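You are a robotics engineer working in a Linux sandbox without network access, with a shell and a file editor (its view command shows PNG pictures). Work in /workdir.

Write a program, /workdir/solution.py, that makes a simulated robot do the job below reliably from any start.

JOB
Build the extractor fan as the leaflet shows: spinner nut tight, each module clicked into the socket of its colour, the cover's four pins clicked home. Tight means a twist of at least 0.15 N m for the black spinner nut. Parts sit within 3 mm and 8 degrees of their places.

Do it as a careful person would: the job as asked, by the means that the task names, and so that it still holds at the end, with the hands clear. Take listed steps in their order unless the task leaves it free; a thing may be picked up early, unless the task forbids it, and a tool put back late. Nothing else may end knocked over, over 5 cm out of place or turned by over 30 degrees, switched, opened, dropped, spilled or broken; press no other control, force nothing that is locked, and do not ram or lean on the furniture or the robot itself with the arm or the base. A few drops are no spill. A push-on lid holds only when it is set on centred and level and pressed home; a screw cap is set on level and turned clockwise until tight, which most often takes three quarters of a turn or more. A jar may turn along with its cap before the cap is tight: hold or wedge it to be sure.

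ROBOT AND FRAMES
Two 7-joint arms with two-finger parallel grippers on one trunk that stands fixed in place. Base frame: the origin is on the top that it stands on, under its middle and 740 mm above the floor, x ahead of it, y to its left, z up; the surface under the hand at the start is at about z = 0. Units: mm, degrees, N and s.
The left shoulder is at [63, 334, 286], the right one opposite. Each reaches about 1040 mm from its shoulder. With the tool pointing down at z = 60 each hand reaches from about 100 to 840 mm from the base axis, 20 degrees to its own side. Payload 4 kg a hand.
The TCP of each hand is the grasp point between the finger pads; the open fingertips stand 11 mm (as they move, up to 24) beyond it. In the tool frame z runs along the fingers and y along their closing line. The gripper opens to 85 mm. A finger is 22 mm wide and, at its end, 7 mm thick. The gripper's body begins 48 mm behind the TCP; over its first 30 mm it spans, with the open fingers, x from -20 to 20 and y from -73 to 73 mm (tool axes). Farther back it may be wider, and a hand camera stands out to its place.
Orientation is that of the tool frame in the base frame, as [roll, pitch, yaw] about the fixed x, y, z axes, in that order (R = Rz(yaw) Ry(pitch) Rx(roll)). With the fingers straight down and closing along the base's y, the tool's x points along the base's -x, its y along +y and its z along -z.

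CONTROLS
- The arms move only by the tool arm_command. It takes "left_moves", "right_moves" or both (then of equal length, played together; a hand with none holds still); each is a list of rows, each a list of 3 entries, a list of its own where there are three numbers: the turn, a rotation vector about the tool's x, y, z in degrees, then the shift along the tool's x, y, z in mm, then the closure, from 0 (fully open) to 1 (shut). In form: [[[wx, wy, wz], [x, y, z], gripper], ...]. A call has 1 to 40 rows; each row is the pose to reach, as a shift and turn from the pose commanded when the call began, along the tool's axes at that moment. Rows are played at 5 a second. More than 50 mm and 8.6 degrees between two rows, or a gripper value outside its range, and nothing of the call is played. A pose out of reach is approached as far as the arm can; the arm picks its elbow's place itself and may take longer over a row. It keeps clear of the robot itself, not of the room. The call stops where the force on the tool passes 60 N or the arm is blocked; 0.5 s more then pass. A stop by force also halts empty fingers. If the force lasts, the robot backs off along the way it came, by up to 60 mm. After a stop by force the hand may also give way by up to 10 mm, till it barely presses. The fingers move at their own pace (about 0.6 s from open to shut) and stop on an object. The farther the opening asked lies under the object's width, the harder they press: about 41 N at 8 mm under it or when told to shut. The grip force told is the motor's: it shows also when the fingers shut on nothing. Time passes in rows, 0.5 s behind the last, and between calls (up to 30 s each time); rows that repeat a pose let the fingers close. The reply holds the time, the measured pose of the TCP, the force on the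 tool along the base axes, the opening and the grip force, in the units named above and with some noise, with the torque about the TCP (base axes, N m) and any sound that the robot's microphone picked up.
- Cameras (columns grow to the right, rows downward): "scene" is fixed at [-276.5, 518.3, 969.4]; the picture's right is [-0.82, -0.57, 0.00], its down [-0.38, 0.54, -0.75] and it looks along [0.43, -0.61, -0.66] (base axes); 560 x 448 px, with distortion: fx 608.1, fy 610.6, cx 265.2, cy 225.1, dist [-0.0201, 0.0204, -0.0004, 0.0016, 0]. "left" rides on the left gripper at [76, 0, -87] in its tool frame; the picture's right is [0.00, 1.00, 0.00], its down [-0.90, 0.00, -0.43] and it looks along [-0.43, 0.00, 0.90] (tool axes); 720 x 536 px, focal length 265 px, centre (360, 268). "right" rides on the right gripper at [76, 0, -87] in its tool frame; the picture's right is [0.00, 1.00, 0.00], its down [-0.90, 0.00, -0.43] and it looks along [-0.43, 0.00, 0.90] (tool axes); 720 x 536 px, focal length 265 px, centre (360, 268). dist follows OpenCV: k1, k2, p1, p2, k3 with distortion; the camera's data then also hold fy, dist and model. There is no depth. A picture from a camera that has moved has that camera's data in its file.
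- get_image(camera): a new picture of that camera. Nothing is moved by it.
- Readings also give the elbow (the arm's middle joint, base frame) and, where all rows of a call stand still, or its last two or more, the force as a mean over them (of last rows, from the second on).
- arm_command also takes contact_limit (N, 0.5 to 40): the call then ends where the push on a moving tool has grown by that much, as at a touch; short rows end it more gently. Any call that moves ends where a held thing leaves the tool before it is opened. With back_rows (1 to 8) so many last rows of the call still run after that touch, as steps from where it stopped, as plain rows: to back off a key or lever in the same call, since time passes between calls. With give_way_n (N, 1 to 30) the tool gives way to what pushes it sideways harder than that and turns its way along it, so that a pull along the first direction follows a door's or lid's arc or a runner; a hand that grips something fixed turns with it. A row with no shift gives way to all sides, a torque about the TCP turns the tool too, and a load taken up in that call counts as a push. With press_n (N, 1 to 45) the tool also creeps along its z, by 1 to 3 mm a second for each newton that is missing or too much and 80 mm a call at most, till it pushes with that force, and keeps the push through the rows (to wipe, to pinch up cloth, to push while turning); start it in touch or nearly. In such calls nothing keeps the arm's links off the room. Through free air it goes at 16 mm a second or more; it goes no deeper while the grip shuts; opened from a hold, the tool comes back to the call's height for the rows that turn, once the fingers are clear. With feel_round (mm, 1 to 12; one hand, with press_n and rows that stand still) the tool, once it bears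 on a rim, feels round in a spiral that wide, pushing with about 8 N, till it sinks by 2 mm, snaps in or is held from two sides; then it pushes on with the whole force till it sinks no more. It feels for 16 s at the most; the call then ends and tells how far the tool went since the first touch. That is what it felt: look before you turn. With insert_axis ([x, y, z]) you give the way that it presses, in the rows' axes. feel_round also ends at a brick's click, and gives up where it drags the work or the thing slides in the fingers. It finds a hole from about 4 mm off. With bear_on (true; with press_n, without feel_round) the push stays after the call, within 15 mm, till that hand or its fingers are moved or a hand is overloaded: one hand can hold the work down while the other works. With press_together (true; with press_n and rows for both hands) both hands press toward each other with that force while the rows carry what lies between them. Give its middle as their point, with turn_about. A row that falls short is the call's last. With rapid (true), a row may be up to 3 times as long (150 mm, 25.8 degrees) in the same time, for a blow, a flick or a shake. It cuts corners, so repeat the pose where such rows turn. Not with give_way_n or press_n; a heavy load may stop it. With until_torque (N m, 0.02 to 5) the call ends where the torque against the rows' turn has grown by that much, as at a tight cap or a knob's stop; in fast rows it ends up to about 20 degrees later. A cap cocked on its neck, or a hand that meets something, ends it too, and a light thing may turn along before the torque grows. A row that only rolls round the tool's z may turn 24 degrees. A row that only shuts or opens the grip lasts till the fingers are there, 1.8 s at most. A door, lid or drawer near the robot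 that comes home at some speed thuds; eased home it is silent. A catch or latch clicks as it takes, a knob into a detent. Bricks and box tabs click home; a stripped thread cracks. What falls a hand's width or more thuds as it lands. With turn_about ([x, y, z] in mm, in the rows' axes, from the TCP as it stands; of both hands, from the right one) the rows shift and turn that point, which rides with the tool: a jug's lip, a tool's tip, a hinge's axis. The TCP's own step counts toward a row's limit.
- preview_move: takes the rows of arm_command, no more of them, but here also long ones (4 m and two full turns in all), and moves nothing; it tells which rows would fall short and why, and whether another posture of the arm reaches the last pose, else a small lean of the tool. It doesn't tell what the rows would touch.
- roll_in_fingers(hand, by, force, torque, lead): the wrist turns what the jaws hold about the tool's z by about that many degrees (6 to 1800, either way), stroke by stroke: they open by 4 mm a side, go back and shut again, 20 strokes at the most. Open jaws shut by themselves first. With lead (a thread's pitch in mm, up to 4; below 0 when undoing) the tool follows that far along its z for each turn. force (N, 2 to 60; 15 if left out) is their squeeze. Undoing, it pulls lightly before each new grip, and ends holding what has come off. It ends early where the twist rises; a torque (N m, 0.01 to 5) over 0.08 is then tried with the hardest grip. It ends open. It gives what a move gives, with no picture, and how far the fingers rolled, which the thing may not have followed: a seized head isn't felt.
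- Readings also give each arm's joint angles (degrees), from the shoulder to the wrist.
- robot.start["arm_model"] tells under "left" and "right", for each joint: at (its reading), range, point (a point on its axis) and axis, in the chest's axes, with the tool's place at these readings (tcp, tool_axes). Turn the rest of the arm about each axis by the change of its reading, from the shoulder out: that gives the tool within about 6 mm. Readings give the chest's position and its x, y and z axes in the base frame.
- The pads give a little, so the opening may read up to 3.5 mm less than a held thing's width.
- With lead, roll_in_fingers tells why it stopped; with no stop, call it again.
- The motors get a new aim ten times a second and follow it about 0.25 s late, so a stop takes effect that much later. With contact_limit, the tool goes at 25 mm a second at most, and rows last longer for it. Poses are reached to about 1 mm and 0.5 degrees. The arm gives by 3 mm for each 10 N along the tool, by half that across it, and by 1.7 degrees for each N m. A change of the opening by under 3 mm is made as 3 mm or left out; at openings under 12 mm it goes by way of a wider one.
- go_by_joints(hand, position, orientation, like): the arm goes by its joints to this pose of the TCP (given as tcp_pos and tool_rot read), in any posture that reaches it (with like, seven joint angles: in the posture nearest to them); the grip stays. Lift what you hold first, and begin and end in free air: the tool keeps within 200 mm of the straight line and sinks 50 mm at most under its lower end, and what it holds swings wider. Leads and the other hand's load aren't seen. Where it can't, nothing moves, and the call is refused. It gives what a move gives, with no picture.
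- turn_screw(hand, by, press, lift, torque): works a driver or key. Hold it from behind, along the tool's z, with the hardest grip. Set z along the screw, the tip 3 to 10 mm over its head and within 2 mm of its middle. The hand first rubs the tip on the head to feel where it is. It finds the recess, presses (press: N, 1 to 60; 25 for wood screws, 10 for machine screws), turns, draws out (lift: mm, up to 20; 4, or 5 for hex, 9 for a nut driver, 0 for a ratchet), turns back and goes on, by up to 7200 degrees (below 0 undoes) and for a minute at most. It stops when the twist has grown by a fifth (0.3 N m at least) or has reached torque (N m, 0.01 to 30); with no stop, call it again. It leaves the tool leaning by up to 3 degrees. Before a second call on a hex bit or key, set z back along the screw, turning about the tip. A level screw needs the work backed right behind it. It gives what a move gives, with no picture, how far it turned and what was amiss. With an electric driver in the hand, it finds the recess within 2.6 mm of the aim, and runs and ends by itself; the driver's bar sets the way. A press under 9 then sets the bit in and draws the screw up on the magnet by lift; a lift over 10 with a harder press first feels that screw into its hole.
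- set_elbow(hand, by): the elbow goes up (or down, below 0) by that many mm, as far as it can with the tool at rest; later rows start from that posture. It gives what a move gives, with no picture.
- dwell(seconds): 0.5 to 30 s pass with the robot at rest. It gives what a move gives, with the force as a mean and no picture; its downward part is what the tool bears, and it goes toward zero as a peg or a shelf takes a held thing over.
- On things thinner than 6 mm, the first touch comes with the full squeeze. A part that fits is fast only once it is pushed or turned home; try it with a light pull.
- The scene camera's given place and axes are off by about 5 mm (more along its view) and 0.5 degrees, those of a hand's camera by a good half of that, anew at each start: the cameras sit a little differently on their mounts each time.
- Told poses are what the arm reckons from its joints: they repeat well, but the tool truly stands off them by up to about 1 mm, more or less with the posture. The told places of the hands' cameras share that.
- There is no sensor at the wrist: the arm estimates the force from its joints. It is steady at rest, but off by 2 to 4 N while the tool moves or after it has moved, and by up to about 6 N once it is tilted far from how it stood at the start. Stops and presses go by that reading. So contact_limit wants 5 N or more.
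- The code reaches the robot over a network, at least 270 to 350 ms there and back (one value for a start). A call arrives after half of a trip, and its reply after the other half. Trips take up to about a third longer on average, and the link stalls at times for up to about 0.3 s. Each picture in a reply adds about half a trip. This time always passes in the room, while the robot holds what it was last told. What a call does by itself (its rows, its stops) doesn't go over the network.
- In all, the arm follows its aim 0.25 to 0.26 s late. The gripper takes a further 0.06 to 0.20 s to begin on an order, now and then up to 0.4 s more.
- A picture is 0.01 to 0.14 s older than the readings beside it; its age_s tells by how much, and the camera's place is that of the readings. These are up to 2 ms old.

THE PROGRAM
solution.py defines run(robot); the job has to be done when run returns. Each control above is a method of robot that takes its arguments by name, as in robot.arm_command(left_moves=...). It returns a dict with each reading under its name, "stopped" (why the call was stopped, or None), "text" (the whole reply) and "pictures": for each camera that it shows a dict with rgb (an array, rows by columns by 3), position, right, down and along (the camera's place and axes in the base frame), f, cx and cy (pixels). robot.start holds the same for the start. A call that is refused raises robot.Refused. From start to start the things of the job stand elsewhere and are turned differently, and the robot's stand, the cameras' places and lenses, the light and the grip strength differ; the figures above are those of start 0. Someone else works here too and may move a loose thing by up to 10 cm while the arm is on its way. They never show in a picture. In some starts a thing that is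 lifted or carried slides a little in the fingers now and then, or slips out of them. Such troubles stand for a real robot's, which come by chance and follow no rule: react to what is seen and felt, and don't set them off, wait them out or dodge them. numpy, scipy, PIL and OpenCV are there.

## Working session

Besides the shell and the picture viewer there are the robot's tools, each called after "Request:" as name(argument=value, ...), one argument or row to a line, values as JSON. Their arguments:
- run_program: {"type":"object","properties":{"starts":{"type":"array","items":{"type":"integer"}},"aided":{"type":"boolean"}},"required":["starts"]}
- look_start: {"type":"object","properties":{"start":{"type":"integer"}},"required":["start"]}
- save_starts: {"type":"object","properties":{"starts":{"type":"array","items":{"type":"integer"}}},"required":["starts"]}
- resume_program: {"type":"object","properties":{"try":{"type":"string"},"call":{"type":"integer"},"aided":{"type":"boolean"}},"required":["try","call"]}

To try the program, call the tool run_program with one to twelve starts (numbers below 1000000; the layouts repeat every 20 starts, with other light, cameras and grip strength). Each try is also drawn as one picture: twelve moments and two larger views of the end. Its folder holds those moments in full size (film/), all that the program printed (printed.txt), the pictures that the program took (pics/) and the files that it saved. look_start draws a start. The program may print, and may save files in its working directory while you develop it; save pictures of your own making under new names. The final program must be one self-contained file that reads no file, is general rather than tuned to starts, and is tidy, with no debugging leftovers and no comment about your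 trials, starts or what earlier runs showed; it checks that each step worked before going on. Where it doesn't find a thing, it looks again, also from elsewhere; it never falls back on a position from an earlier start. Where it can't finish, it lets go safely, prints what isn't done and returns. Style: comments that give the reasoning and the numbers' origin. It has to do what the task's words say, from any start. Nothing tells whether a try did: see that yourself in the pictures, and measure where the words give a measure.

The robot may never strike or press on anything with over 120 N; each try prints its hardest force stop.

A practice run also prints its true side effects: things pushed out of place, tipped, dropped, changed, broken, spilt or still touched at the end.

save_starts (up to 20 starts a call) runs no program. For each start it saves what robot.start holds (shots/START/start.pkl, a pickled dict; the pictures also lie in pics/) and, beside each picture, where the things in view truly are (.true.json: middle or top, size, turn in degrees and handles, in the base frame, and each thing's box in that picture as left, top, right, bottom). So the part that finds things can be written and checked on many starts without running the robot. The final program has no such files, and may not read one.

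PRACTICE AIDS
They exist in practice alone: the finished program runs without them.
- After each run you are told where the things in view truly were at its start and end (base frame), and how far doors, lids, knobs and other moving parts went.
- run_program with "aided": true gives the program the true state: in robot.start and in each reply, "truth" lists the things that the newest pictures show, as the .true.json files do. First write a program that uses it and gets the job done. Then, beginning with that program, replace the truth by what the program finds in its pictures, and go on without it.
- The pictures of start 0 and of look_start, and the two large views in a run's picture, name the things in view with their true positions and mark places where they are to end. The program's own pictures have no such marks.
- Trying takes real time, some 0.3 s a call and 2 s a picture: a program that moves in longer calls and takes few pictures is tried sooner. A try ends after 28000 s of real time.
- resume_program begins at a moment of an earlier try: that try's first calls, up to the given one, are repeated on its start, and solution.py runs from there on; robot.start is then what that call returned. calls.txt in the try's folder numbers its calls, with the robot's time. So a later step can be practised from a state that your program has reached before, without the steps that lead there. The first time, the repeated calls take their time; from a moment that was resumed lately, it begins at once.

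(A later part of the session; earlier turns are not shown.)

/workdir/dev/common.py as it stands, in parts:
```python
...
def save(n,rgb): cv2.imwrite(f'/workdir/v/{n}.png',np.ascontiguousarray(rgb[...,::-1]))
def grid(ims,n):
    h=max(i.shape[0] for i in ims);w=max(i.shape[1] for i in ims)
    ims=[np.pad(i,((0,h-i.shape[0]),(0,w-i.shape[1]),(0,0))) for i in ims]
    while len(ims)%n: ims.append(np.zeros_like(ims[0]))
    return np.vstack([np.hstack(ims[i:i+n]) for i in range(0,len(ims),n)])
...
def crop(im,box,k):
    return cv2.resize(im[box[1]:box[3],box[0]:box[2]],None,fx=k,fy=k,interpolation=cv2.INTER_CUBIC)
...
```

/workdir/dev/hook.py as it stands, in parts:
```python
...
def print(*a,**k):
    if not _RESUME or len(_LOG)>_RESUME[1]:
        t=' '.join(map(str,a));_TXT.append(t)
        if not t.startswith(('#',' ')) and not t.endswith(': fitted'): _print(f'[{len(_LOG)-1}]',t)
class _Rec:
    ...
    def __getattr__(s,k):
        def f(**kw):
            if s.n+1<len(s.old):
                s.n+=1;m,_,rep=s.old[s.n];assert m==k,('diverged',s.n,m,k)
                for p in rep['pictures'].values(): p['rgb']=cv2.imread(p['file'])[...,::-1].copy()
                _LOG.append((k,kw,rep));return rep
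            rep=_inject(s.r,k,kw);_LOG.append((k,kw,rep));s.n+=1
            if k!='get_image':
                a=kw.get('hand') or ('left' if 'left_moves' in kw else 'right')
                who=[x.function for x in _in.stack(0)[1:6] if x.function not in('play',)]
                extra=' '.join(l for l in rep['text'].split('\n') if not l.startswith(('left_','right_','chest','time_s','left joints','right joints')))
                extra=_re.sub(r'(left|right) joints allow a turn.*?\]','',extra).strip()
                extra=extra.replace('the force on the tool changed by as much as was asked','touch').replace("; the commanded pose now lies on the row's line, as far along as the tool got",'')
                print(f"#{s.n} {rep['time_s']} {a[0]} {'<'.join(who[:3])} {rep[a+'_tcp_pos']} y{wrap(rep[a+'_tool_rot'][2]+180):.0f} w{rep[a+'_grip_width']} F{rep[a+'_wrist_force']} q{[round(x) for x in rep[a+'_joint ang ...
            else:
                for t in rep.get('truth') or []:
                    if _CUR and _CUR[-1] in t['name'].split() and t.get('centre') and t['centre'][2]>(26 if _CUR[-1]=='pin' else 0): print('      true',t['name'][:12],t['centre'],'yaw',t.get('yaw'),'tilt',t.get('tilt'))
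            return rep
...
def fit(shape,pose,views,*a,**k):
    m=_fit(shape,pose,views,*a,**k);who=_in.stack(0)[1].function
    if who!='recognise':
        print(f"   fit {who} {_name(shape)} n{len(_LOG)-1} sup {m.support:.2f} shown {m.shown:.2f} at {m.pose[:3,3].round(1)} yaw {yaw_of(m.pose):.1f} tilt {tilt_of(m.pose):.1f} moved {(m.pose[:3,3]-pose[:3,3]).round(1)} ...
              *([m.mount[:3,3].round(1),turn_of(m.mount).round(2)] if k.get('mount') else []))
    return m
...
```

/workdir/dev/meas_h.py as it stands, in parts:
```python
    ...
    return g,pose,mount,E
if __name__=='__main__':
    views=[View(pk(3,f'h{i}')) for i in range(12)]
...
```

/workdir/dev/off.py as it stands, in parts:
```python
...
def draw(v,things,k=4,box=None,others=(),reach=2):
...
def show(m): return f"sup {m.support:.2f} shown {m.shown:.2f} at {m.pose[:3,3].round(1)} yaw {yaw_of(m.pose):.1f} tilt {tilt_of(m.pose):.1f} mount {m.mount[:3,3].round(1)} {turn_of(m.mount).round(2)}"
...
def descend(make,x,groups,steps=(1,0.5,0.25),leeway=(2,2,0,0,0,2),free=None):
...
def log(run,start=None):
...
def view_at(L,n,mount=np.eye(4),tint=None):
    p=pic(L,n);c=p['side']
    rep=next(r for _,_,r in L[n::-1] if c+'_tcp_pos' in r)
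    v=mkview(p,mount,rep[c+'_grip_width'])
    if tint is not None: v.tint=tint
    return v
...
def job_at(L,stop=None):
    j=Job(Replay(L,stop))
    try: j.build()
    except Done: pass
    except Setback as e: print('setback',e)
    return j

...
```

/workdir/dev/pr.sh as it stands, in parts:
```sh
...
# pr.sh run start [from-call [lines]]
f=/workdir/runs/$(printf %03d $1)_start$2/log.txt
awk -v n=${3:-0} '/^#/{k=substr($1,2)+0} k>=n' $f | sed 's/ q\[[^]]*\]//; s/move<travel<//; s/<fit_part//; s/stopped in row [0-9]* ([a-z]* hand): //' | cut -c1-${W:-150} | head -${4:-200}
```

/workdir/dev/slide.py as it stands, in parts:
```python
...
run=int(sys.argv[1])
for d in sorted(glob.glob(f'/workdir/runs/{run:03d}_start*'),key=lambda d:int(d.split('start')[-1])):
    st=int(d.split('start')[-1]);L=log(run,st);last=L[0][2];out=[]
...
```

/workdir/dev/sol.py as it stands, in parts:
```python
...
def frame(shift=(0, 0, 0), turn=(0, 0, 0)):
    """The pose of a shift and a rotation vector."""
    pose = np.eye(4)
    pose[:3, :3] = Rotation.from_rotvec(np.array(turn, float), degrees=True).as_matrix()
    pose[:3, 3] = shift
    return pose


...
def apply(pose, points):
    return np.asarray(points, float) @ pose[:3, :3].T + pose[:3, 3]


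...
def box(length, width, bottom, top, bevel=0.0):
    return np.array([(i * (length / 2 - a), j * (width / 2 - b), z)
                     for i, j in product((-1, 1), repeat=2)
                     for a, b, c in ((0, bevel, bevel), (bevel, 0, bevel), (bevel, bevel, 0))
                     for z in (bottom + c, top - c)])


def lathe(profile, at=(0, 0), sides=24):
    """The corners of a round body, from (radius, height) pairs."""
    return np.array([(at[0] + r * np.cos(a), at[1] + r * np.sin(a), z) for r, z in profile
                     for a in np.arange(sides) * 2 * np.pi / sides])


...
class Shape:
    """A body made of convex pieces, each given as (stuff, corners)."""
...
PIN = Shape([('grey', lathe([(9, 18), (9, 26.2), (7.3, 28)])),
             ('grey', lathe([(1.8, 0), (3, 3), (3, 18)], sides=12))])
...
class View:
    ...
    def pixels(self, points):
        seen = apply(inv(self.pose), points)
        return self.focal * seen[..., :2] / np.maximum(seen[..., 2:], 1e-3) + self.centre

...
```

Request:
run_program(
  starts=[8,9,10,11,12,13,14,15],
  aided=true,
)

```text
start 8: the program ran to its end; ended at 226 s after 117 calls; force stops 0; side effects: none; picture: runs/023_start8/film.png
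truly, at the start (base frame, mm): fan motor middle [415.0, -10.0, 42.0], turned -90.0 degrees; fan impeller middle [227.0, 60.0, 21.0], turned -90.0 degrees; louvred fan cover middle [331.0, -420.0, 38.0], turned -90.0 degrees; black spinner nut middle [415.0, -90.0, 17.0], turned -90.0 degrees; blue timer module middle [195.0, -28.0, 22.0], turned -90.0 degrees; green humidity module middle [195.0, -84.0, 22.0], turned -90.0 degrees; orange terminal module middle [245.0, -28.0, 22.0], turned -90.0 degrees; red fuse module middle [245.0, -84.0, 22.0], turned -90.0 degrees; grey push pin middle [201.0, -355.0, 25.0], turned -90.0 degrees; grey push pin middle [201.0, -400.0, 25.0], turned -90.0 degrees; grey push pin middle [201.0, -445.0, 25.0], turned -90.0 degrees; grey push pin middle [201.0, -490.0, 25.0], turned -90.0 degrees; extractor fan leaflet middle [577.0, -164.0, 133.0], turned -92.0 degrees; yellow t-shirt middle [445.0, -669.0, 39.0], its own corners (two of the hem, then the upper outer ends) [[440.0, -750.0, 6.0], [422.0, -674.0, 5.0], [543.0, -653.0, 5.0], [372.0, -730.0, 7.0]], the middle of its top edge [498.0, -577.0, 6.0], 17% lying open; shallow washing basket middle [455.0, -678.0, 43.0], turned -90.0 degrees; folded green t-shirt middle [456.0, 265.0, 40.0], turned -89.0 degrees
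truly, at the end (base frame, mm): fan motor middle [415.0, -10.0, 42.0], turned -90.0 degrees; fan impeller middle [227.0, 60.0, 21.0], turned -90.0 degrees; louvred fan cover middle [265.0, -209.0, 79.0], turned -90.0 degrees; black spinner nut middle [415.0, -90.0, 17.0], turned -90.0 degrees; blue timer module middle [195.0, -28.0, 22.0], turned -90.0 degrees; green humidity module middle [195.0, -84.0, 22.0], turned -90.0 degrees; orange terminal module middle [245.0, -28.0, 22.0], turned -90.0 degrees; grey push pin middle [195.0, -322.0, 23.0], turned 113.0 degrees; grey push pin middle [201.0, -400.0, 25.0], turned -90.0 degrees; grey push pin middle [290.0, -450.0, 18.0], turned -93.0 degrees; grey push pin middle [264.0, -273.0, 101.0], turned -50.0 degrees; yellow t-shirt middle [445.0, -669.0, 39.0], its own corners (two of the hem, then the upper outer ends) [[440.0, -750.0, 6.0], [422.0, -674.0, 5.0], [543.0, -653.0, 5.0], [372.0, -730.0, 7.0]], the middle of its top edge [498.0, -577.0, 6.0], 17% lying open; folded green t-shirt middle [456.0, 265.0, 40.0], turned -89.0 degrees; shallow washing basket middle [455.0, -678.0, 43.0], turned -90.0 degrees; folded blue t-shirt middle [454.0, 257.0, 19.0], turned -91.0 degrees; linen board middle [455.0, 258.0, 5.0], turned -90.0 degrees
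[26] plan B
[61] drop pin 1 at [ 200. -355.  145.]
[62] the pin 1 slipped out of the fingers
[73] views pin 1 73
[77] the left hand did not arrive (out of reach)
[88] drop pin 3 at [ 204. -410.  168.]
[89] the pin 3 slipped out of the fingers
[97] views pin 3 97
[111] drop pin 4 at [ 266. -275.  140.]
[112] the pin 4 slipped out of the fingers
[113] the right hand did not arrive (stopped in row 3 (right hand): the held thing left the tool; the commanded pose is now the measured one)
[114] real 229 cpu 6 fitted 0

start 9: the program ran to its end; ended at 149 s after 78 calls; force stops 0; side effects: none; picture: runs/023_start9/film.png
truly, at the start (base frame, mm): fan motor middle [415.0, -10.0, 42.0], turned -90.0 degrees; fan impeller middle [227.0, 60.0, 21.0], turned -90.0 degrees; louvred fan cover middle [331.0, -420.0, 38.0], turned -90.0 degrees; black spinner nut middle [415.0, -90.0, 17.0], turned -90.0 degrees; blue timer module middle [195.0, -28.0, 22.0], turned -90.0 degrees; green humidity module middle [195.0, -84.0, 22.0], turned -90.0 degrees; orange terminal module middle [245.0, -28.0, 22.0], turned -90.0 degrees; red fuse module middle [245.0, -84.0, 22.0], turned -90.0 degrees; grey push pin middle [201.0, -355.0, 25.0], turned -90.0 degrees; grey push pin middle [201.0, -400.0, 25.0], turned -90.0 degrees; grey push pin middle [201.0, -445.0, 25.0], turned -90.0 degrees; grey push pin middle [201.0, -490.0, 25.0], turned -90.0 degrees; yellow t-shirt middle [436.0, -657.0, 39.0], its own corners (two of the hem, then the upper outer ends) [[430.0, -737.0, 6.0], [413.0, -661.0, 5.0], [534.0, -641.0, 5.0], [362.0, -717.0, 7.0]], the middle of its top edge [489.0, -565.0, 6.0], 17% lying open; extractor fan leaflet middle [586.0,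 -180.0, 133.0], turned -89.0 degrees; shallow washing basket middle [445.0, -666.0, 43.0], turned -90.0 degrees; fan housing middle [265.0, -210.0, 49.0], turned -90.0 degrees
truly, at the end (base frame, mm): fan motor middle [264.0, -211.0, 46.0], turned -90.0 degrees; fan impeller middle [264.0, -210.0, 58.0], turned -92.0 degrees; louvred fan cover middle [331.0, -420.0, 38.0], turned -90.0 degrees; black spinner nut middle [264.0, -211.0, 84.0], turned -109.0 degrees; blue timer module middle [195.0, -28.0, 22.0], turned -90.0 degrees; green humidity module middle [195.0, -84.0, 22.0], turned -90.0 degrees; orange terminal module middle [245.0, -28.0, 22.0], turned -90.0 degrees; red fuse module middle [245.0, -84.0, 22.0], turned -90.0 degrees; grey push pin middle [201.0, -355.0, 25.0], turned -90.0 degrees; grey push pin middle [201.0, -400.0, 25.0], turned -90.0 degrees; grey push pin middle [201.0, -445.0, 25.0], turned -90.0 degrees; grey push pin middle [201.0, -490.0, 25.0], turned -90.0 degrees; fan housing middle [264.0, -210.0, 49.0], turned -90.0 degrees; brown work board middle [315.0, -210.0, 25.0], turned -90.0 degrees; yellow t-shirt middle [436.0, -657.0, 39.0], its own corners (two of the hem, then the upper outer ends) [[430.0, -737.0, 6.0], [413.0, -661.0, 5.0], [534.0, -641.0, 5.0], [362.0, -717.0, 7.0]], the middle of its top edge [489.0, -565.0, 6.0], 17% lying open; shallow washing basket middle [445.0, -666.0, 43.0], turned -90.0 degrees
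[24] plan A
[75] drop nut at [ 266. -210.  112.]
[76] the left hand did not arrive (the held thing left the tool)
[77] ot arrive (the held thing left the tool)

During handling of the above exception, another exception occurred:

Traceback (most recent call last):
  File "solution.py", line 1156, in run
    try: _run(r)
         ~~~~^^^
  File "solution.py", line 1074, in run
    job.build()
    ~~~~~~~~~^^
  File "solution.py", line 1183, in _build
    if 'slipped' not in str(e): self.recover();continue
                                ~~~~~~~~~~~~^^
  File "solution.py", line 1053, in recover
    hand.rise(45)
    ~~~~~~~~~^^^^
  File "solution.py", line 590, in rise
    self.move(raised(self.aim, height), pace=pace)
    ~~~~~~~~~^^^^^^^^^^^^^^^^^^^^^^^^^^^^^^^^^^^^^
  File "solution.py", line 580, in move
    stopped = self.play(poses + [here])
  File "solution.py", line 559, in play
    raise Setback(f'the {lost.name} slipped out of the fingers')
<run_path>.Setback: the nut slipped out of the fingers

[77] real 163 cpu 7 fitted 0

start 10: the program ran to its end; ended at 274 s after 139 calls; force stops 0; side effects: none; picture: runs/023_start10/film.png
truly, at the start (base frame, mm): fan motor middle [415.0, -10.0, 42.0], turned -90.0 degrees; fan impeller middle [227.0, 60.0, 21.0], turned -90.0 degrees; louvred fan cover middle [331.0, -420.0, 38.0], turned -90.0 degrees; black spinner nut middle [415.0, -90.0, 17.0], turned -90.0 degrees; blue timer module middle [195.0, -28.0, 22.0], turned -90.0 degrees; green humidity module middle [195.0, -84.0, 22.0], turned -90.0 degrees; orange terminal module middle [245.0, -28.0, 22.0], turned -90.0 degrees; red fuse module middle [245.0, -84.0, 22.0], turned -90.0 degrees; grey push pin middle [201.0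, -355.0, 25.0], turned -90.0 degrees; grey push pin middle [201.0, -400.0, 25.0], turned -90.0 degrees; grey push pin middle [201.0, -445.0, 25.0], turned -90.0 degrees; grey push pin middle [201.0, -490.0, 25.0], turned -90.0 degrees; yellow t-shirt middle [444.0, -668.0, 39.0], its own corners (two of the hem, then the upper outer ends) [[439.0, -749.0, 6.0], [422.0, -673.0, 5.0], [543.0, -653.0, 5.0], [371.0, -728.0, 7.0]], the middle of its top edge [498.0, -576.0, 6.0], 17% lying open; shallow washing basket middle [454.0, -677.0, 43.0], turned -90.0 degrees; extractor fan leaflet middle [586.0, -235.0, 133.0], turned -93.0 degrees; fan housing middle [265.0, -210.0, 49.0], turned -90.0 degrees
truly, at the end (base frame, mm): fan motor middle [415.0, -10.0, 42.0], turned -90.0 degrees; fan impeller middle [227.0, 60.0, 21.0], turned -90.0 degrees; louvred fan cover middle [265.0, -210.0, 79.0], turned -90.0 degrees; black spinner nut middle [415.0, -90.0, 17.0], turned -90.0 degrees; blue timer module middle [195.0, -28.0, 22.0], turned -90.0 degrees; green humidity module middle [195.0, -84.0, 22.0], turned -90.0 degrees; orange terminal module middle [245.0, -28.0, 22.0], turned -90.0 degrees; grey push pin middle [116.0, -316.0, 9.0], turned -2.0 degrees; grey push pin middle [200.0, -399.0, 25.0], turned -91.0 degrees; grey push pin middle [261.0, -378.0, 18.0], turned 144.0 degrees; grey push pin middle [285.0, -310.0, 17.0], turned 90.0 degrees; yellow t-shirt middle [444.0, -668.0, 39.0], its own corners (two of the hem, then the upper outer ends) [[439.0, -749.0, 6.0], [422.0, -673.0, 5.0], [543.0, -653.0, 5.0], [371.0, -728.0, 7.0]], the middle of its top edge [498.0, -576.0, 6.0], 17% lying open; folded green t-shirt middle [456.0, 265.0, 40.0], turned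 -89.0 degrees; shallow washing basket middle [454.0, -677.0, 43.0], turned -90.0 degrees; folded blue t-shirt middle [454.0, 257.0, 19.0], turned -91.0 degrees; linen board middle [455.0, 258.0, 5.0], turned -90.0 degrees
[26] plan B
[61] drop pin 1 at [ 227. -403.  167.]
[62] the pin 1 slipped out of the fingers
[70] views pin 1 70
[82] drop pin 2 at [ 229. -261.  168.]
[83] the pin 2 slipped out of the fingers
[91] views pin 2 91
[103] the pin 3 was not seen from close by
[126] drop pin 4 at [ 265. -275.  150.]
[127] the pin 4 slipped out of the fingers
[135] views pin 4 135
[136] real 279 cpu 7 fitted 0

start 11: the program ran to its end; ended at 216 s after 103 calls; force stops 0; side effects: none; picture: runs/023_start11/film.png
truly, at the start (base frame, mm): fan motor middle [415.0, -10.0, 42.0], turned -90.0 degrees; fan impeller middle [227.0, 60.0, 21.0], turned -90.0 degrees; louvred fan cover middle [331.0, -420.0, 38.0], turned -90.0 degrees; black spinner nut middle [415.0, -90.0, 17.0], turned -90.0 degrees; blue timer module middle [195.0, -28.0, 22.0], turned -90.0 degrees; green humidity module middle [195.0, -84.0, 22.0], turned -90.0 degrees; orange terminal module middle [245.0, -28.0, 22.0], turned -90.0 degrees; red fuse module middle [245.0, -84.0, 22.0], turned -90.0 degrees; grey push pin middle [201.0, -355.0, 25.0], turned -90.0 degrees; grey push pin middle [201.0, -400.0, 25.0], turned -90.0 degrees; grey push pin middle [201.0, -445.0, 25.0], turned -90.0 degrees; grey push pin middle [201.0, -490.0, 25.0], turned -90.0 degrees; extractor fan leaflet middle [585.0, -136.0, 133.0], turned -89.0 degrees; yellow t-shirt middle [410.0, -669.0, 39.0], its own corners (two of the hem, then the upper outer ends) [[407.0, -750.0,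 6.0], [388.0, -674.0, 5.0], [509.0, -651.0, 5.0], [338.0, -730.0, 7.0]], the middle of its top edge [462.0, -576.0, 6.0], 17% lying open; fan housing middle [265.0, -210.0, 49.0], turned -90.0 degrees; brown work board middle [315.0, -210.0, 25.0], turned -90.0 degrees
truly, at the end (base frame, mm): fan motor middle [415.0, -10.0, 42.0], turned -90.0 degrees; fan impeller middle [227.0, 60.0, 21.0], turned -90.0 degrees; louvred fan cover middle [331.0, -420.0, 38.0], turned -90.0 degrees; black spinner nut middle [435.0, -105.0, 17.0], turned -76.0 degrees; blue timer module middle [195.0, -28.0, 22.0], turned -89.0 degrees; green humidity module middle [361.0, -37.0, 22.0], turned -52.0 degrees; orange terminal module middle [390.0, -80.0, 21.0], turned 134.0 degrees; red fuse module middle [245.0, -84.0, 22.0], turned -90.0 degrees; grey push pin middle [201.0, -355.0, 25.0], turned -90.0 degrees; grey push pin middle [201.0, -400.0, 25.0], turned -90.0 degrees; grey push pin middle [201.0, -445.0, 25.0], turned -90.0 degrees; grey push pin middle [201.0, -490.0, 25.0], turned -90.0 degrees; fan housing middle [265.0, -210.0, 49.0], turned -90.0 degrees; brown work board middle [315.0, -210.0, 25.0], turned -90.0 degrees; yellow t-shirt middle [410.0, -669.0, 39.0], its own corners (two of the hem, then the upper outer ends) [[407.0, -750.0, 6.0], [388.0, -674.0, 5.0], [509.0, -651.0, 5.0], [338.0, -730.0, 7.0]], the middle of its top edge [462.0, -576.0, 6.0], 17% lying open; shallow washing basket middle [420.0, -677.0, 43.0], turned -89.0 degrees
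[26] plan C
[39] the left hand did not arrive (out of reach)
[55] drop green module at [345. -26. 130.]
[56] the green module slipped out of the fingers
[64] views green module 64
[75] drop orange module at [359. -37. 132.]
[76] the orange module slipped out of the fingers
[84] views orange module 84
[95] the left hand did not arrive (out of reach)
[101] nd=self.take(part)
  File "solution.py", line 845, in take
    first = self.sight(part)
  File "solution.py", line 836, in sight
    expected, hand = part.pose, self.best_grip(part)[0]
                                ~~~~~~~~~~~~~~^^^^^^
  File "solution.py", line 822, in best_grip
    cost += min(map(hand.strain, self.ways_in(hand, part, inv(pose) @ part.pose)))
                                 ~~~~~~~~~~~~^^^^^^^^^^^^^^^^^^^^^^^^^^^^^^^^^^^
  File "solution.py", line 804, in ways_in
    place = self.place(part)
  File "solution.py", line 677, in place
    at = apply(below.seat, (0, 0, below.height))[:2] if below else part.home[:2]
         ~~~~~^^^^^^^^^^^^^^^^^^^^^^^^^^^^^^^^^^
  File "solution.py", line 36, in apply
    return np.asarray(points, float) @ pose[:3, :3].T + pose[:3, 3]
                                       ~~~~^^^^^^^^
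TypeError: 'NoneType' object is not subscriptable

[101] real 207 cpu 5 fitted 0

start 12: the program ran to its end; ended at 203 s after 97 calls; force stops 0; side effects: none; picture: runs/023_start12/film.png
truly, at the start (base frame, mm): fan motor middle [415.0, -10.0, 42.0], turned -90.0 degrees; fan impeller middle [227.0, 60.0, 21.0], turned -90.0 degrees; louvred fan cover middle [331.0, -420.0, 38.0], turned -90.0 degrees; black spinner nut middle [415.0, -90.0, 17.0], turned -90.0 degrees; blue timer module middle [195.0, -28.0, 22.0], turned -90.0 degrees; green humidity module middle [195.0, -84.0, 22.0], turned -90.0 degrees; orange terminal module middle [245.0, -28.0, 22.0], turned -90.0 degrees; red fuse module middle [245.0, -84.0, 22.0], turned -90.0 degrees; grey push pin middle [201.0, -355.0, 25.0], turned -90.0 degrees; grey push pin middle [201.0, -400.0, 25.0], turned -90.0 degrees; grey push pin middle [201.0, -445.0, 25.0], turned -90.0 degrees; grey push pin middle [201.0, -490.0, 25.0], turned -90.0 degrees; extractor fan leaflet middle [592.0, -141.0, 133.0], turned -92.0 degrees; yellow t-shirt middle [458.0, -657.0, 39.0], its own corners (two of the hem, then the upper outer ends) [[452.0, -738.0, 6.0], [435.0, -662.0, 5.0], [556.0, -642.0, 5.0], [384.0, -718.0, 7.0]], the middle of its top edge [511.0, -565.0, 6.0], 17% lying open; shallow washing basket middle [467.0, -666.0, 43.0], turned -90.0 degrees; folded green t-shirt middle [456.0, 265.0, 40.0], turned -89.0 degrees
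truly, at the end (base frame, mm): fan motor middle [415.0, -10.0, 42.0], turned -90.0 degrees; fan impeller middle [227.0, 60.0, 21.0], turned -90.0 degrees; louvred fan cover middle [331.0, -420.0, 38.0], turned -90.0 degrees; black spinner nut middle [415.0, -90.0, 17.0], turned -90.0 degrees; blue timer module middle [380.0, -9.0, 18.0], turned 4.0 degrees; green humidity module middle [353.0, -43.0, 21.0], turned 129.0 degrees; orange terminal module middle [246.0, -29.0, 22.0], turned -90.0 degrees; red fuse module middle [245.0, -85.0, 22.0], turned -90.0 degrees; grey push pin middle [201.0, -355.0, 25.0], turned -90.0 degrees; grey push pin middle [201.0, -400.0, 25.0], turned -90.0 degrees; grey push pin middle [201.0, -445.0, 25.0], turned -90.0 degrees; grey push pin middle [201.0, -490.0, 25.0], turned -90.0 degrees; fan housing middle [265.0, -210.0, 49.0], turned -90.0 degrees; brown work board middle [315.0, -210.0, 25.0], turned -90.0 degrees; yellow t-shirt middle [458.0, -657.0, 39.0], its own corners (two of the hem, then the upper outer ends) [[452.0, -738.0, 6.0], [435.0, -662.0, 5.0], [556.0, -642.0, 5.0], [384.0, -718.0, 7.0]], the middle of its top edge [511.0, -565.0, 6.0], 17% lying open; shallow washing basket middle [467.0, -666.0, 43.0], turned -90.0 degrees
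[21] plan C
[33] the left hand did not arrive (out of reach)
[49] drop green module at [352. -43. 130.]
[50] the green module slipped out of the fingers
[58] views green module 58
[69] the left hand did not arrive (out of reach)
[84] drop blue module at [349. -21. 130.]
[85] the blue module slipped out of the fingers
[95] views blue module 95
[95] nd=self.take(part)
  File "solution.py", line 845, in take
    first = self.sight(part)
  File "solution.py", line 836, in sight
    expected, hand = part.pose, self.best_grip(part)[0]
                                ~~~~~~~~~~~~~~^^^^^^
  File "solution.py", line 822, in best_grip
    cost += min(map(hand.strain, self.ways_in(hand, part, inv(pose) @ part.pose)))
                                 ~~~~~~~~~~~~^^^^^^^^^^^^^^^^^^^^^^^^^^^^^^^^^^^
  File "solution.py", line 804, in ways_in
    place = self.place(part)
  File "solution.py", line 677, in place
    at = apply(below.seat, (0, 0, below.height))[:2] if below else part.home[:2]
         ~~~~~^^^^^^^^^^^^^^^^^^^^^^^^^^^^^^^^^^
  File "solution.py", line 36, in apply
    return np.asarray(points, float) @ pose[:3, :3].T + pose[:3, 3]
                                       ~~~~^^^^^^^^
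TypeError: 'NoneType' object is not subscriptable

[95] real 197 cpu 5 fitted 0

start 13: the program ran to its end; ended at 181 s after 86 calls; force stops 0; side effects: none; picture: runs/023_start13/film.png
truly, at the start (base frame, mm): fan motor middle [415.0, -10.0, 42.0], turned -90.0 degrees; fan impeller middle [227.0, 60.0, 21.0], turned -90.0 degrees; louvred fan cover middle [331.0, -420.0, 38.0], turned -90.0 degrees; black spinner nut middle [415.0, -90.0, 17.0], turned -90.0 degrees; blue timer module middle [195.0, -28.0, 22.0], turned -90.0 degrees; green humidity module middle [195.0, -84.0, 22.0], turned -90.0 degrees; orange terminal module middle [245.0, -28.0, 22.0], turned -90.0 degrees; red fuse module middle [245.0, -84.0, 22.0], turned -90.0 degrees; grey push pin middle [201.0, -355.0, 25.0], turned -90.0 degrees; grey push pin middle [201.0, -400.0, 25.0], turned -90.0 degrees; grey push pin middle [201.0, -445.0, 25.0], turned -90.0 degrees; grey push pin middle [201.0, -490.0, 25.0], turned -90.0 degrees; extractor fan leaflet middle [594.0, -214.0, 133.0], turned -91.0 degrees; folded green t-shirt middle [456.0, 265.0, 40.0], turned -89.0 degrees; folded blue t-shirt middle [454.0, 257.0, 19.0], turned -91.0 degrees; linen board middle [455.0, 258.0, 5.0], turned -90.0 degrees
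truly, at the end (base frame, mm): fan motor middle [415.0, -10.0, 42.0], turned -90.0 degrees; fan impeller middle [227.0, 60.0, 21.0], turned -90.0 degrees; louvred fan cover middle [331.0, -420.0, 38.0], turned -90.0 degrees; black spinner nut middle [415.0, -90.0, 17.0], turned -90.0 degrees; blue timer module middle [399.0, 30.0, 22.0], turned -43.0 degrees; green humidity module middle [200.0, -114.0, 22.0], turned -91.0 degrees; orange terminal module middle [245.0, -29.0, 22.0], turned -90.0 degrees; red fuse module middle [246.0, -84.0, 22.0], turned -90.0 degrees; grey push pin middle [201.0, -355.0, 25.0], turned -90.0 degrees; grey push pin middle [201.0, -400.0, 25.0], turned -90.0 degrees; grey push pin middle [201.0, -445.0, 25.0], turned -90.0 degrees; grey push pin middle [201.0, -490.0, 25.0], turned -90.0 degrees; yellow t-shirt middle [419.0, -660.0, 39.0], its own corners (two of the hem, then the upper outer ends) [[410.0, -741.0, 6.0], [396.0, -664.0, 5.0], [517.0, -648.0, 5.0], [343.0, -718.0, 7.0]], the middle of its top edge [475.0, -570.0, 6.0], 17% lying open; shallow washing basket middle [428.0, -669.0, 43.0], turned -92.0 degrees; fan housing middle [265.0, -210.0, 49.0], turned -90.0 degrees; brown work board middle [315.0, -210.0, 25.0], turned -90.0 degrees
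[27] plan C
[40] the left hand did not arrive (out of reach)
[50] the green module has been moved
[60] the left hand did not arrive (out of reach)
[76] drop blue module at [383.  45. 130.]
[77] the blue module slipped out of the fingers
[85] views blue module 85
[85] nd=self.take(part)
  File "solution.py", line 845, in take
    first = self.sight(part)
  File "solution.py", line 836, in sight
    expected, hand = part.pose, self.best_grip(part)[0]
                                ~~~~~~~~~~~~~~^^^^^^
  File "solution.py", line 822, in best_grip
    cost += min(map(hand.strain, self.ways_in(hand, part, inv(pose) @ part.pose)))
                                 ~~~~~~~~~~~~^^^^^^^^^^^^^^^^^^^^^^^^^^^^^^^^^^^
  File "solution.py", line 804, in ways_in
    place = self.place(part)
  File "solution.py", line 677, in place
    at = apply(below.seat, (0, 0, below.height))[:2] if below else part.home[:2]
         ~~~~~^^^^^^^^^^^^^^^^^^^^^^^^^^^^^^^^^^
  File "solution.py", line 36, in apply
    return np.asarray(points, float) @ pose[:3, :3].T + pose[:3, 3]
                                       ~~~~^^^^^^^^
TypeError: 'NoneType' object is not subscriptable

[85] real 174 cpu 6 fitted 0

start 14: the program ran to its end; ended at 239 s after 118 calls; force stops 0; side effects: none; picture: runs/023_start14/film.png
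truly, at the start (base frame, mm): fan motor middle [415.0, -10.0, 42.0], turned -90.0 degrees; fan impeller middle [227.0, 60.0, 21.0], turned -90.0 degrees; louvred fan cover middle [331.0, -420.0, 38.0], turned -90.0 degrees; black spinner nut middle [415.0, -90.0, 17.0], turned -90.0 degrees; blue timer module middle [195.0, -28.0, 22.0], turned -90.0 degrees; green humidity module middle [195.0, -84.0, 22.0], turned -90.0 degrees; orange terminal module middle [245.0, -28.0, 22.0], turned -90.0 degrees; red fuse module middle [245.0, -84.0, 22.0], turned -90.0 degrees; grey push pin middle [201.0, -355.0, 25.0], turned -90.0 degrees; grey push pin middle [201.0, -400.0, 25.0], turned -90.0 degrees; grey push pin middle [201.0, -445.0, 25.0], turned -90.0 degrees; grey push pin middle [201.0, -490.0, 25.0], turned -90.0 degrees; extractor fan leaflet middle [592.0, -149.0, 133.0], turned -89.0 degrees; yellow t-shirt middle [394.0, -656.0, 39.0], its own corners (two of the hem, then the upper outer ends) [[389.0, -736.0, 6.0], [371.0, -660.0, 5.0], [493.0, -639.0, 5.0], [321.0, -716.0, 7.0]], the middle of its top edge [447.0, -563.0, 6.0], 17% lying open; shallow washing basket middle [404.0, -664.0, 43.0], turned -90.0 degrees; fan housing middle [265.0, -210.0, 49.0], turned -90.0 degrees
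truly, at the end (base frame, mm): fan motor middle [415.0, -10.0, 42.0], turned -90.0 degrees; fan impeller middle [227.0, 60.0, 21.0], turned -90.0 degrees; louvred fan cover middle [265.0, -209.0, 79.0], turned -90.0 degrees; black spinner nut middle [415.0, -90.0, 17.0], turned -90.0 degrees; blue timer module middle [195.0, -28.0, 22.0], turned -90.0 degrees; green humidity module middle [195.0, -84.0, 22.0], turned -90.0 degrees; orange terminal module middle [245.0, -28.0, 22.0], turned -90.0 degrees; red fuse module middle [245.0, -84.0, 22.0], turned -90.0 degrees; grey push pin middle [201.0, -355.0, 25.0], turned -90.0 degrees; grey push pin middle [201.0, -400.0, 25.0], turned -90.0 degrees; grey push pin middle [18.0, -134.0, 14.0], turned 114.0 degrees; grey push pin middle [254.0, -327.0, 23.0], turned 3.0 degrees; yellow t-shirt middle [394.0, -656.0, 39.0], its own corners (two of the hem, then the upper outer ends) [[389.0, -736.0, 6.0], [371.0, -660.0, 5.0], [493.0, -639.0, 5.0], [321.0, -716.0, 7.0]], the middle of its top edge [447.0, -563.0, 6.0], 17% lying open; shallow washing basket middle [404.0, -664.0, 43.0], turned -90.0 degrees; folded green t-shirt middle [456.0, 265.0, 40.0], turned -89.0 degrees; folded blue t-shirt middle [454.0, 257.0, 19.0], turned -91.0 degrees
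[26] plan B
[53] the left hand did not arrive (out of reach)
[65] the pin 2 was not seen from close by
[76] drop pin 3 at [ 205. -206.  168.]
[77] the pin 3 slipped out of the fingers
[86] views pin 3 86
[106] drop pin 4 at [ 253. -319.  168.]
[107] the pin 4 slipped out of the fingers
[115] views pin 4 115
[116] real 226 cpu 7 fitted 0

start 15: the program ran to its end; ended at 300 s after 153 calls; force stops 0; side effects: none; picture: runs/023_start15/film.png
truly, at the start (base frame, mm): fan motor middle [415.0, -10.0, 42.0], turned -90.0 degrees; fan impeller middle [227.0, 60.0, 21.0], turned -90.0 degrees; louvred fan cover middle [331.0, -420.0, 38.0], turned -90.0 degrees; black spinner nut middle [415.0, -90.0, 17.0], turned -90.0 degrees; blue timer module middle [195.0, -28.0, 22.0], turned -90.0 degrees; green humidity module middle [195.0, -84.0, 22.0], turned -90.0 degrees; orange terminal module middle [245.0, -28.0, 22.0], turned -90.0 degrees; red fuse module middle [245.0, -84.0, 22.0], turned -90.0 degrees; grey push pin middle [201.0, -355.0, 25.0], turned -90.0 degrees; grey push pin middle [201.0, -400.0, 25.0], turned -90.0 degrees; grey push pin middle [201.0, -445.0, 25.0], turned -90.0 degrees; grey push pin middle [201.0, -490.0, 25.0], turned -90.0 degrees; yellow t-shirt middle [454.0, -662.0, 39.0], its own corners (two of the hem, then the upper outer ends) [[448.0, -743.0, 6.0], [431.0, -666.0, 5.0], [553.0, -647.0, 5.0], [380.0, -722.0, 7.0]], the middle of its top edge [508.0, -570.0, 6.0], 17% lying open; shallow washing basket middle [464.0, -671.0, 43.0], turned -91.0 degrees; extractor fan leaflet middle [588.0, -223.0, 133.0], turned -93.0 degrees; fan housing middle [265.0, -210.0, 49.0], turned -90.0 degrees
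truly, at the end (base frame, mm): fan motor middle [266.0, -211.0, 46.0], turned -90.0 degrees; fan impeller middle [266.0, -211.0, 58.0], turned -90.0 degrees; louvred fan cover middle [331.0, -420.0, 38.0], turned -90.0 degrees; black spinner nut middle [314.0, -187.0, 64.0], turned -85.0 degrees; blue timer module middle [404.0, -2.0, 21.0], turned 10.0 degrees; green humidity module middle [198.0, -87.0, 22.0], turned -98.0 degrees; orange terminal module middle [207.0, -155.0, 72.0], turned -90.0 degrees; red fuse module middle [245.0, -83.0, 22.0], turned -90.0 degrees; grey push pin middle [201.0, -355.0, 25.0], turned -90.0 degrees; grey push pin middle [201.0, -400.0, 25.0], turned -90.0 degrees; grey push pin middle [201.0, -445.0, 25.0], turned -90.0 degrees; grey push pin middle [201.0, -490.0, 25.0], turned -90.0 degrees; yellow t-shirt middle [454.0, -662.0, 39.0], its own corners (two of the hem, then the upper outer ends) [[448.0, -743.0, 6.0], [431.0, -666.0, 5.0], [553.0, -647.0, 5.0], [380.0, -722.0, 7.0]], the middle of its top edge [508.0, -570.0, 6.0], 17% lying open; folded green t-shirt middle [456.0, 265.0, 40.0], turned -89.0 degrees; shallow washing basket middle [464.0, -671.0, 43.0], turned -91.0 degrees; folded blue t-shirt middle [454.0, 257.0, 19.0], turned -91.0 degrees
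[25] plan A
[73] drop nut at [ 266. -212.  152.]
[74] the nut slipped out of the fingers
[82] views nut 82
[92] drop red module at [ 207. -267.  102.]
[93] the left hand did not arrive (the held thing left the tool)
[106] drop green module at [ 223. -125.  160.]
[107] the green module slipped out of the fingers
[115] views green module 115
[129] no drop
[139] drop blue module at [ 291. -123.  160.]
[140] the blue module slipped out of the fingers
[148] views blue module 148
[149] real 338 cpu 9 fitted 0
```

```bash
cd /workdir && grep -h -B2 "did not arrive (out" runs/023_start{8,14,11,12}/log.txt | grep "^#" | sed 's/<fit_part//' | cut -c1-230; cd dev; cat > fallen.py <<'E'
from off import *
def cases(run):
    for d in sorted(glob.glob(f'/workdir/runs/{run:03d}_start*'),key=lambda d:int(d.split('start')[-1])):
        st=int(d.split('start')[-1]);L=log(run,st)
        for line in open(d+'/log.txt'):
            if line.startswith('views'):
                *name,n=line.split()[1:];n=int(n);ns=[k for k in range(n+1) if L[k][0]=='get_image'][-3:]
                T={}
                for k in ns:
                    for t in L[k][2]['truth']:
                        if name[0] in t['name'].split(): T[tuple(np.round(np.array(t['centre'])/3))]=t
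                yield st,L,' '.join(name),ns,list(T.values())
if __name__=='__main__':
    ims=[]
    for st,L,name,ns,T in cases(23):
        T=[t for t in T if not(abs(t['centre'][0]-201)<2 and t['centre'][2]==25)]
        print(st,name,ns,[(t['centre'],t['yaw'],t.get('tilt')) for t in T])
        for t in T[-1:]:
            for n in ns:
                v=view_at(L,n);u=v.pixels(np.array(t['centre'],float)).astype(int)
                if 30<u[0]<690 and 30<u[1]<506: im=crop(np.uint8(v.rgb),[u[0]-28,u[1]-28,u[0]+28,u[1]+28],2.7).copy()
                else: im=np.zeros((151,151,3),np.uint8)
                cv2.putText(im,f'{st} {name} t{t.get("tilt")}',(2,12),0,0.4,(255,255,0),1);ims.append(im)
    save('m',grid(ims,9))
E
python fallen.py
```

```text
#77 156.5 l move<travel<take [196.0, -379.9, 147.6] y81 w34.0 F[0.3, 0.3, -0.8] q[72, 58, -15, 43, 9, 68, 17]  left hand out of reach, approached as far as the arm can: row 5 (row 5: the arm would meet the other arm; short by 3.0 
#52 107.1 r move<travel<make_way [390.1, -728.9, 280.1] y130 w50.0 F[-4.0, 0.5, 0.3] q[-30, 32, 37, 73, -19, 81, 15]  
#53 111.3 l move<travel<look_at [191.2, -307.4, 151.3] y102 w85.2 F[0.3, 2.0, -0.7] q[74, 41, -7, 79, 8, 40, -6]  left hand out of reach, approached as far as the arm can: row 13 (row 13: the arm would meet the robot's body; short
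#38 82.7 l move<rise<_build [244.8, -84.4, 127.5] y91 w18.0 F[1.6, 0.0, -1.6] q[70, 31, 6, 100, -4, 48, 27]  
#39 86.3 l move<_build<run [289.6, -41.3, 129.4] y117 w18.0 F[-2.6, -3.5, 0.4] q[13, 40, -58, 145, -36, -43, 52]  left hand out of reach, approached as far as the arm can: row 10 (row 10: joint 4 at its end (1 is at the shoulder);
#94 196.6 l move<rise<_build [194.3, -28.7, 126.2] y90 w18.0 F[0.3, 0.1, -0.6] q[64, 25, -6, 114, 4, 42, 16]  
#95 200.0 l move<_build<run [346.6, 30.3, 128.7] y131 w18.0 F[-0.6, -4.5, -1.1] q[12, 28, -41, 145, -29, -30, 37]  left hand out of reach, approached as far as the arm can: row 11 (row 11: joint 4 at its end (1 is at the shoulder)
#32 72.4 l move<rise<_build [245.3, -84.6, 126.2] y90 w17.9 F[2.6, 1.1, -0.6] q[63, 32, -4, 100, 3, 48, 22]  
#33 75.4 l move<_build<run [304.2, -4.1, 129.5] y123 w17.9 F[2.5, 1.1, 0.0] q[25, 25, -32, 145, -20, -26, 28]  left hand out of reach, approached as far as the arm can: row 10 (row 10: joint 4 at its end (1 is at the shoulder); sh
#68 144.9 l move<rise<_build [245.1, -29.1, 125.8] y90 w17.9 F[2.3, 0.9, 1.4] q[57, 27, -7, 110, 4, 44, 23]  
#69 148.2 l move<_build<run [279.9, 35.1, 129.7] y124 w17.9 F[3.9, -0.2, -2.1] q[22, 18, -35, 145, -40, -14, 45]  left hand out of reach, approached as far as the arm can: row 10 (row 10: joint 4 at its end (1 is at the shoulder);
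8 pin 1 [65, 67, 73] [([195.0, -322.0, 23.0], 113.0, 180)]
8 pin 3 [92, 94, 97] [([195.0, -322.0, 23.0], 113.0, 180), ([290.0, -450.0, 18.0], -93.0, 90)]
10 pin 1 [65, 67, 70] [([261.0, -378.0, 18.0], 144.0, 90)]
10 pin 2 [86, 88, 91] [([116.0, -316.0, 9.0], -2.0, 90), ([261.0, -378.0, 18.0], 144.0, 90)]
10 pin 4 [130, 132, 135] [([116.0, -316.0, 9.0], -2.0, 90), ([261.0, -378.0, 18.0], 144.0, 90), ([285.0, -310.0, 17.0], 90.0, 70)]
11 green module [59, 61, 64] [([362.0, -38.0, 22.0], -52.0, 0)]
11 orange module [79, 81, 84] [([390.0, -80.0, 21.0], 134.0, 90)]
12 green module [53, 55, 58] [([353.0, -43.0, 21.0], 149.0, 90)]
12 blue module [89, 92, 95] [([380.0, -9.0, 18.0], 4.0, 90)]
13 blue module [80, 82, 85] [([399.0, 30.0, 22.0], -43.0, 0), ([454.0, 257.0, 19.0], -91.0, 0)]
14 pin 3 [80, 82, 86] [([18.0, -134.0, 14.0], 114.0, 180)]
14 pin 4 [110, 112, 115] [([18.0, -134.0, 14.0], 114.0, 180), ([254.0, -327.0, 23.0], 3.0, 180)]
15 nut [77, 79, 82] [([314.0, -187.0, 64.0], -85.0, 14)]
15 green module [110, 112, 115] [([198.0, -87.0, 22.0], -98.0, 0)]
15 blue module [143, 145, 148] [([404.0, -2.0, 21.0], 10.0, 90)]
```

View /workdir/v/m.png

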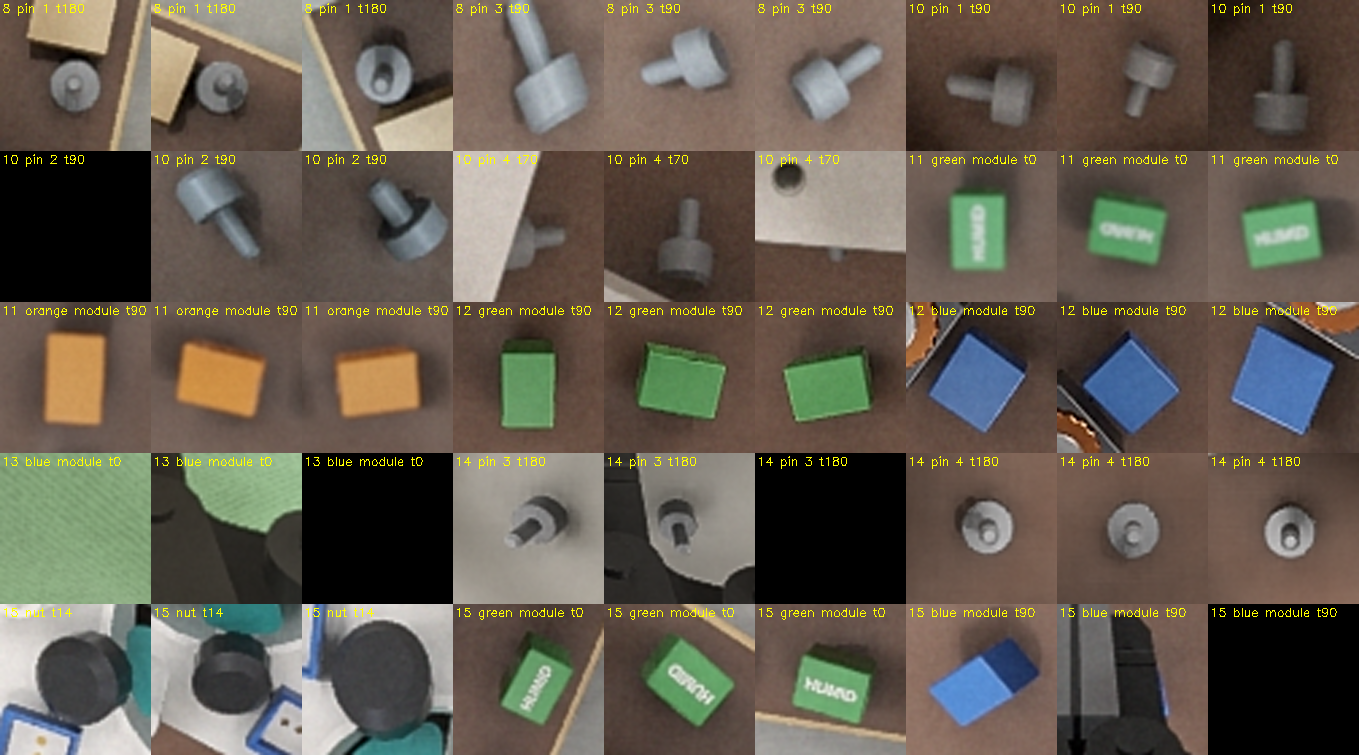

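```bash
cd /workdir/dev && cat > t11.py <<'E'
from fallen import *
for st in (0,3,4,5,7):
    L=log(22,st)
    for s in('left','right'):
        q=np.array([r[s+'_joint angles'] for k,_,r in L if s+'_joint angles' in r]);print(st,s,q.min(0).round().astype(int),q.max(0).round().astype(int))
L=log(23,8);j=job_at(L,40);ims=[]
RACK=Shape([('plain',box(30,180,0,20))])
for n in (65,67,92):
    p=pic(L,n);h=j.hands[p['side']=='right'];v=view_at(L,n,h.mount);im=np.uint8(v.rgb).copy();im=cv2.resize(im,None,fx=2,fy=2,interpolation=cv2.INTER_CUBIC)
    P=v.pixels(apply(frame((201,-422.5,9)),RACK.corners))*2+0.5
    cv2.polylines(im,[cv2.convexHull(np.int32(P))],True,(255,0,0),1);a=np.maximum(P.min(0).astype(int)-30,0);b=P.max(0).astype(int)+30
    ims.append(im[a[1]:b[1],a[0]:b[0]])
groups=[]
for st,L,name,ns,T in cases(23):
    if (st,name) in((8,'pin 3'),(10,'pin 1')):
        j=job_at(L,30);t=[t for t in T if t['tilt']==90][0];vs=[view_at(L,n,j.hands[pic(L,n)['side']=='right'].mount) for n in ns]
        ms=[fit(PIN,frame(t['centre'],(0,0,y))@frame(turn=(90,0,0))@frame((0,0,-14)),vs,(4,4,4,10,10,0),(8,5,3,2)) for y in range(0,360,20)]
        m=max(ms,key=lambda m:m.support);print(show(m));groups.append((m.pose,vs,()))
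        ims+=[draw(v,[(PIN,m.pose)],6) for v in vs]
def mk(r=9,a=18,b=26.2,t=7.3,s=3,p=1.8,c=3,z=0): return Shape([('grey',lathe([(r,a),(r,b),(t,28)])),('grey',lathe([(p,z),(s,c),(s,a)],sides=12))])
descend(mk,dict(r=9,a=18,b=26.2,t=7.3,s=3,p=1.8,c=3,z=0),groups,(0.5,0.25),(1,1,1,2,2,0))
save('m',grid(ims,5))
E
python t11.py
```

```text
0 left [  21    8  -52   34  -42   21 -114] [ 93  70  51 130  45  96 158]
0 right [ -47  -22  -24   55  -58   24 -148] [ 41  40  40 145  15  87  94]
3 left [  20    8  -49   34  -41   20 -113] [ 94  70  51 131  44  96 158]
3 right [ -46  -22  -41   71  -52   23 -148] [ 38  32  39 145  14  82  93]
4 left [   1    5  -52   33  -41   20 -113] [ 93  71  52 130  44 101 158]
4 right [ -48  -23  -27   54  -57   23 -146] [ 40  40  46 144  15  88  94]
5 left [  20    8  -51   33  -41   20 -112] [ 94  71  52 130  44  98 157]
5 right [-45 -24 -22  55 -57  24 -95] [ 93  40  61 145  20  91 165]
7 left [  18    8  -51   34  -41   20 -113] [ 94  71  52 130  44 104 159]
7 right [ -47  -21  -33   55  -54   23 -155] [ 37  40  53 144  14  87  90]
motor: the left hand did not arrive (out of reach)
motor: the left hand did not arrive (out of reach)
sup 0.92 shown 1.00 at [ 304.3 -452.7   16.3] yaw -94.5 tilt 83.3 mount [ 0. -0. -0.] [ 0. -0. -0.]
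DIVERGED at 27 set_elbow arm_command
sup 0.91 shown 1.00 at [ 268.  -365.4   15.4] yaw -35.9 tilt 81.4 mount [0. 0. 0.] [-0.  0.  0.]
start 0.48
0.5 0.37 {'r': 8.5, 'a': 17.0, 'b': 26.7, 't': 6.8, 's': 3, 'p': 1.3, 'c': 2.5, 'z': 0}
0.25 0.348 {'r': 8.5, 'a': 17.0, 'b': 26.7, 't': 6.8, 's': 3.25, 'p': 1.3, 'c': 2.5, 'z': -0.25}
```

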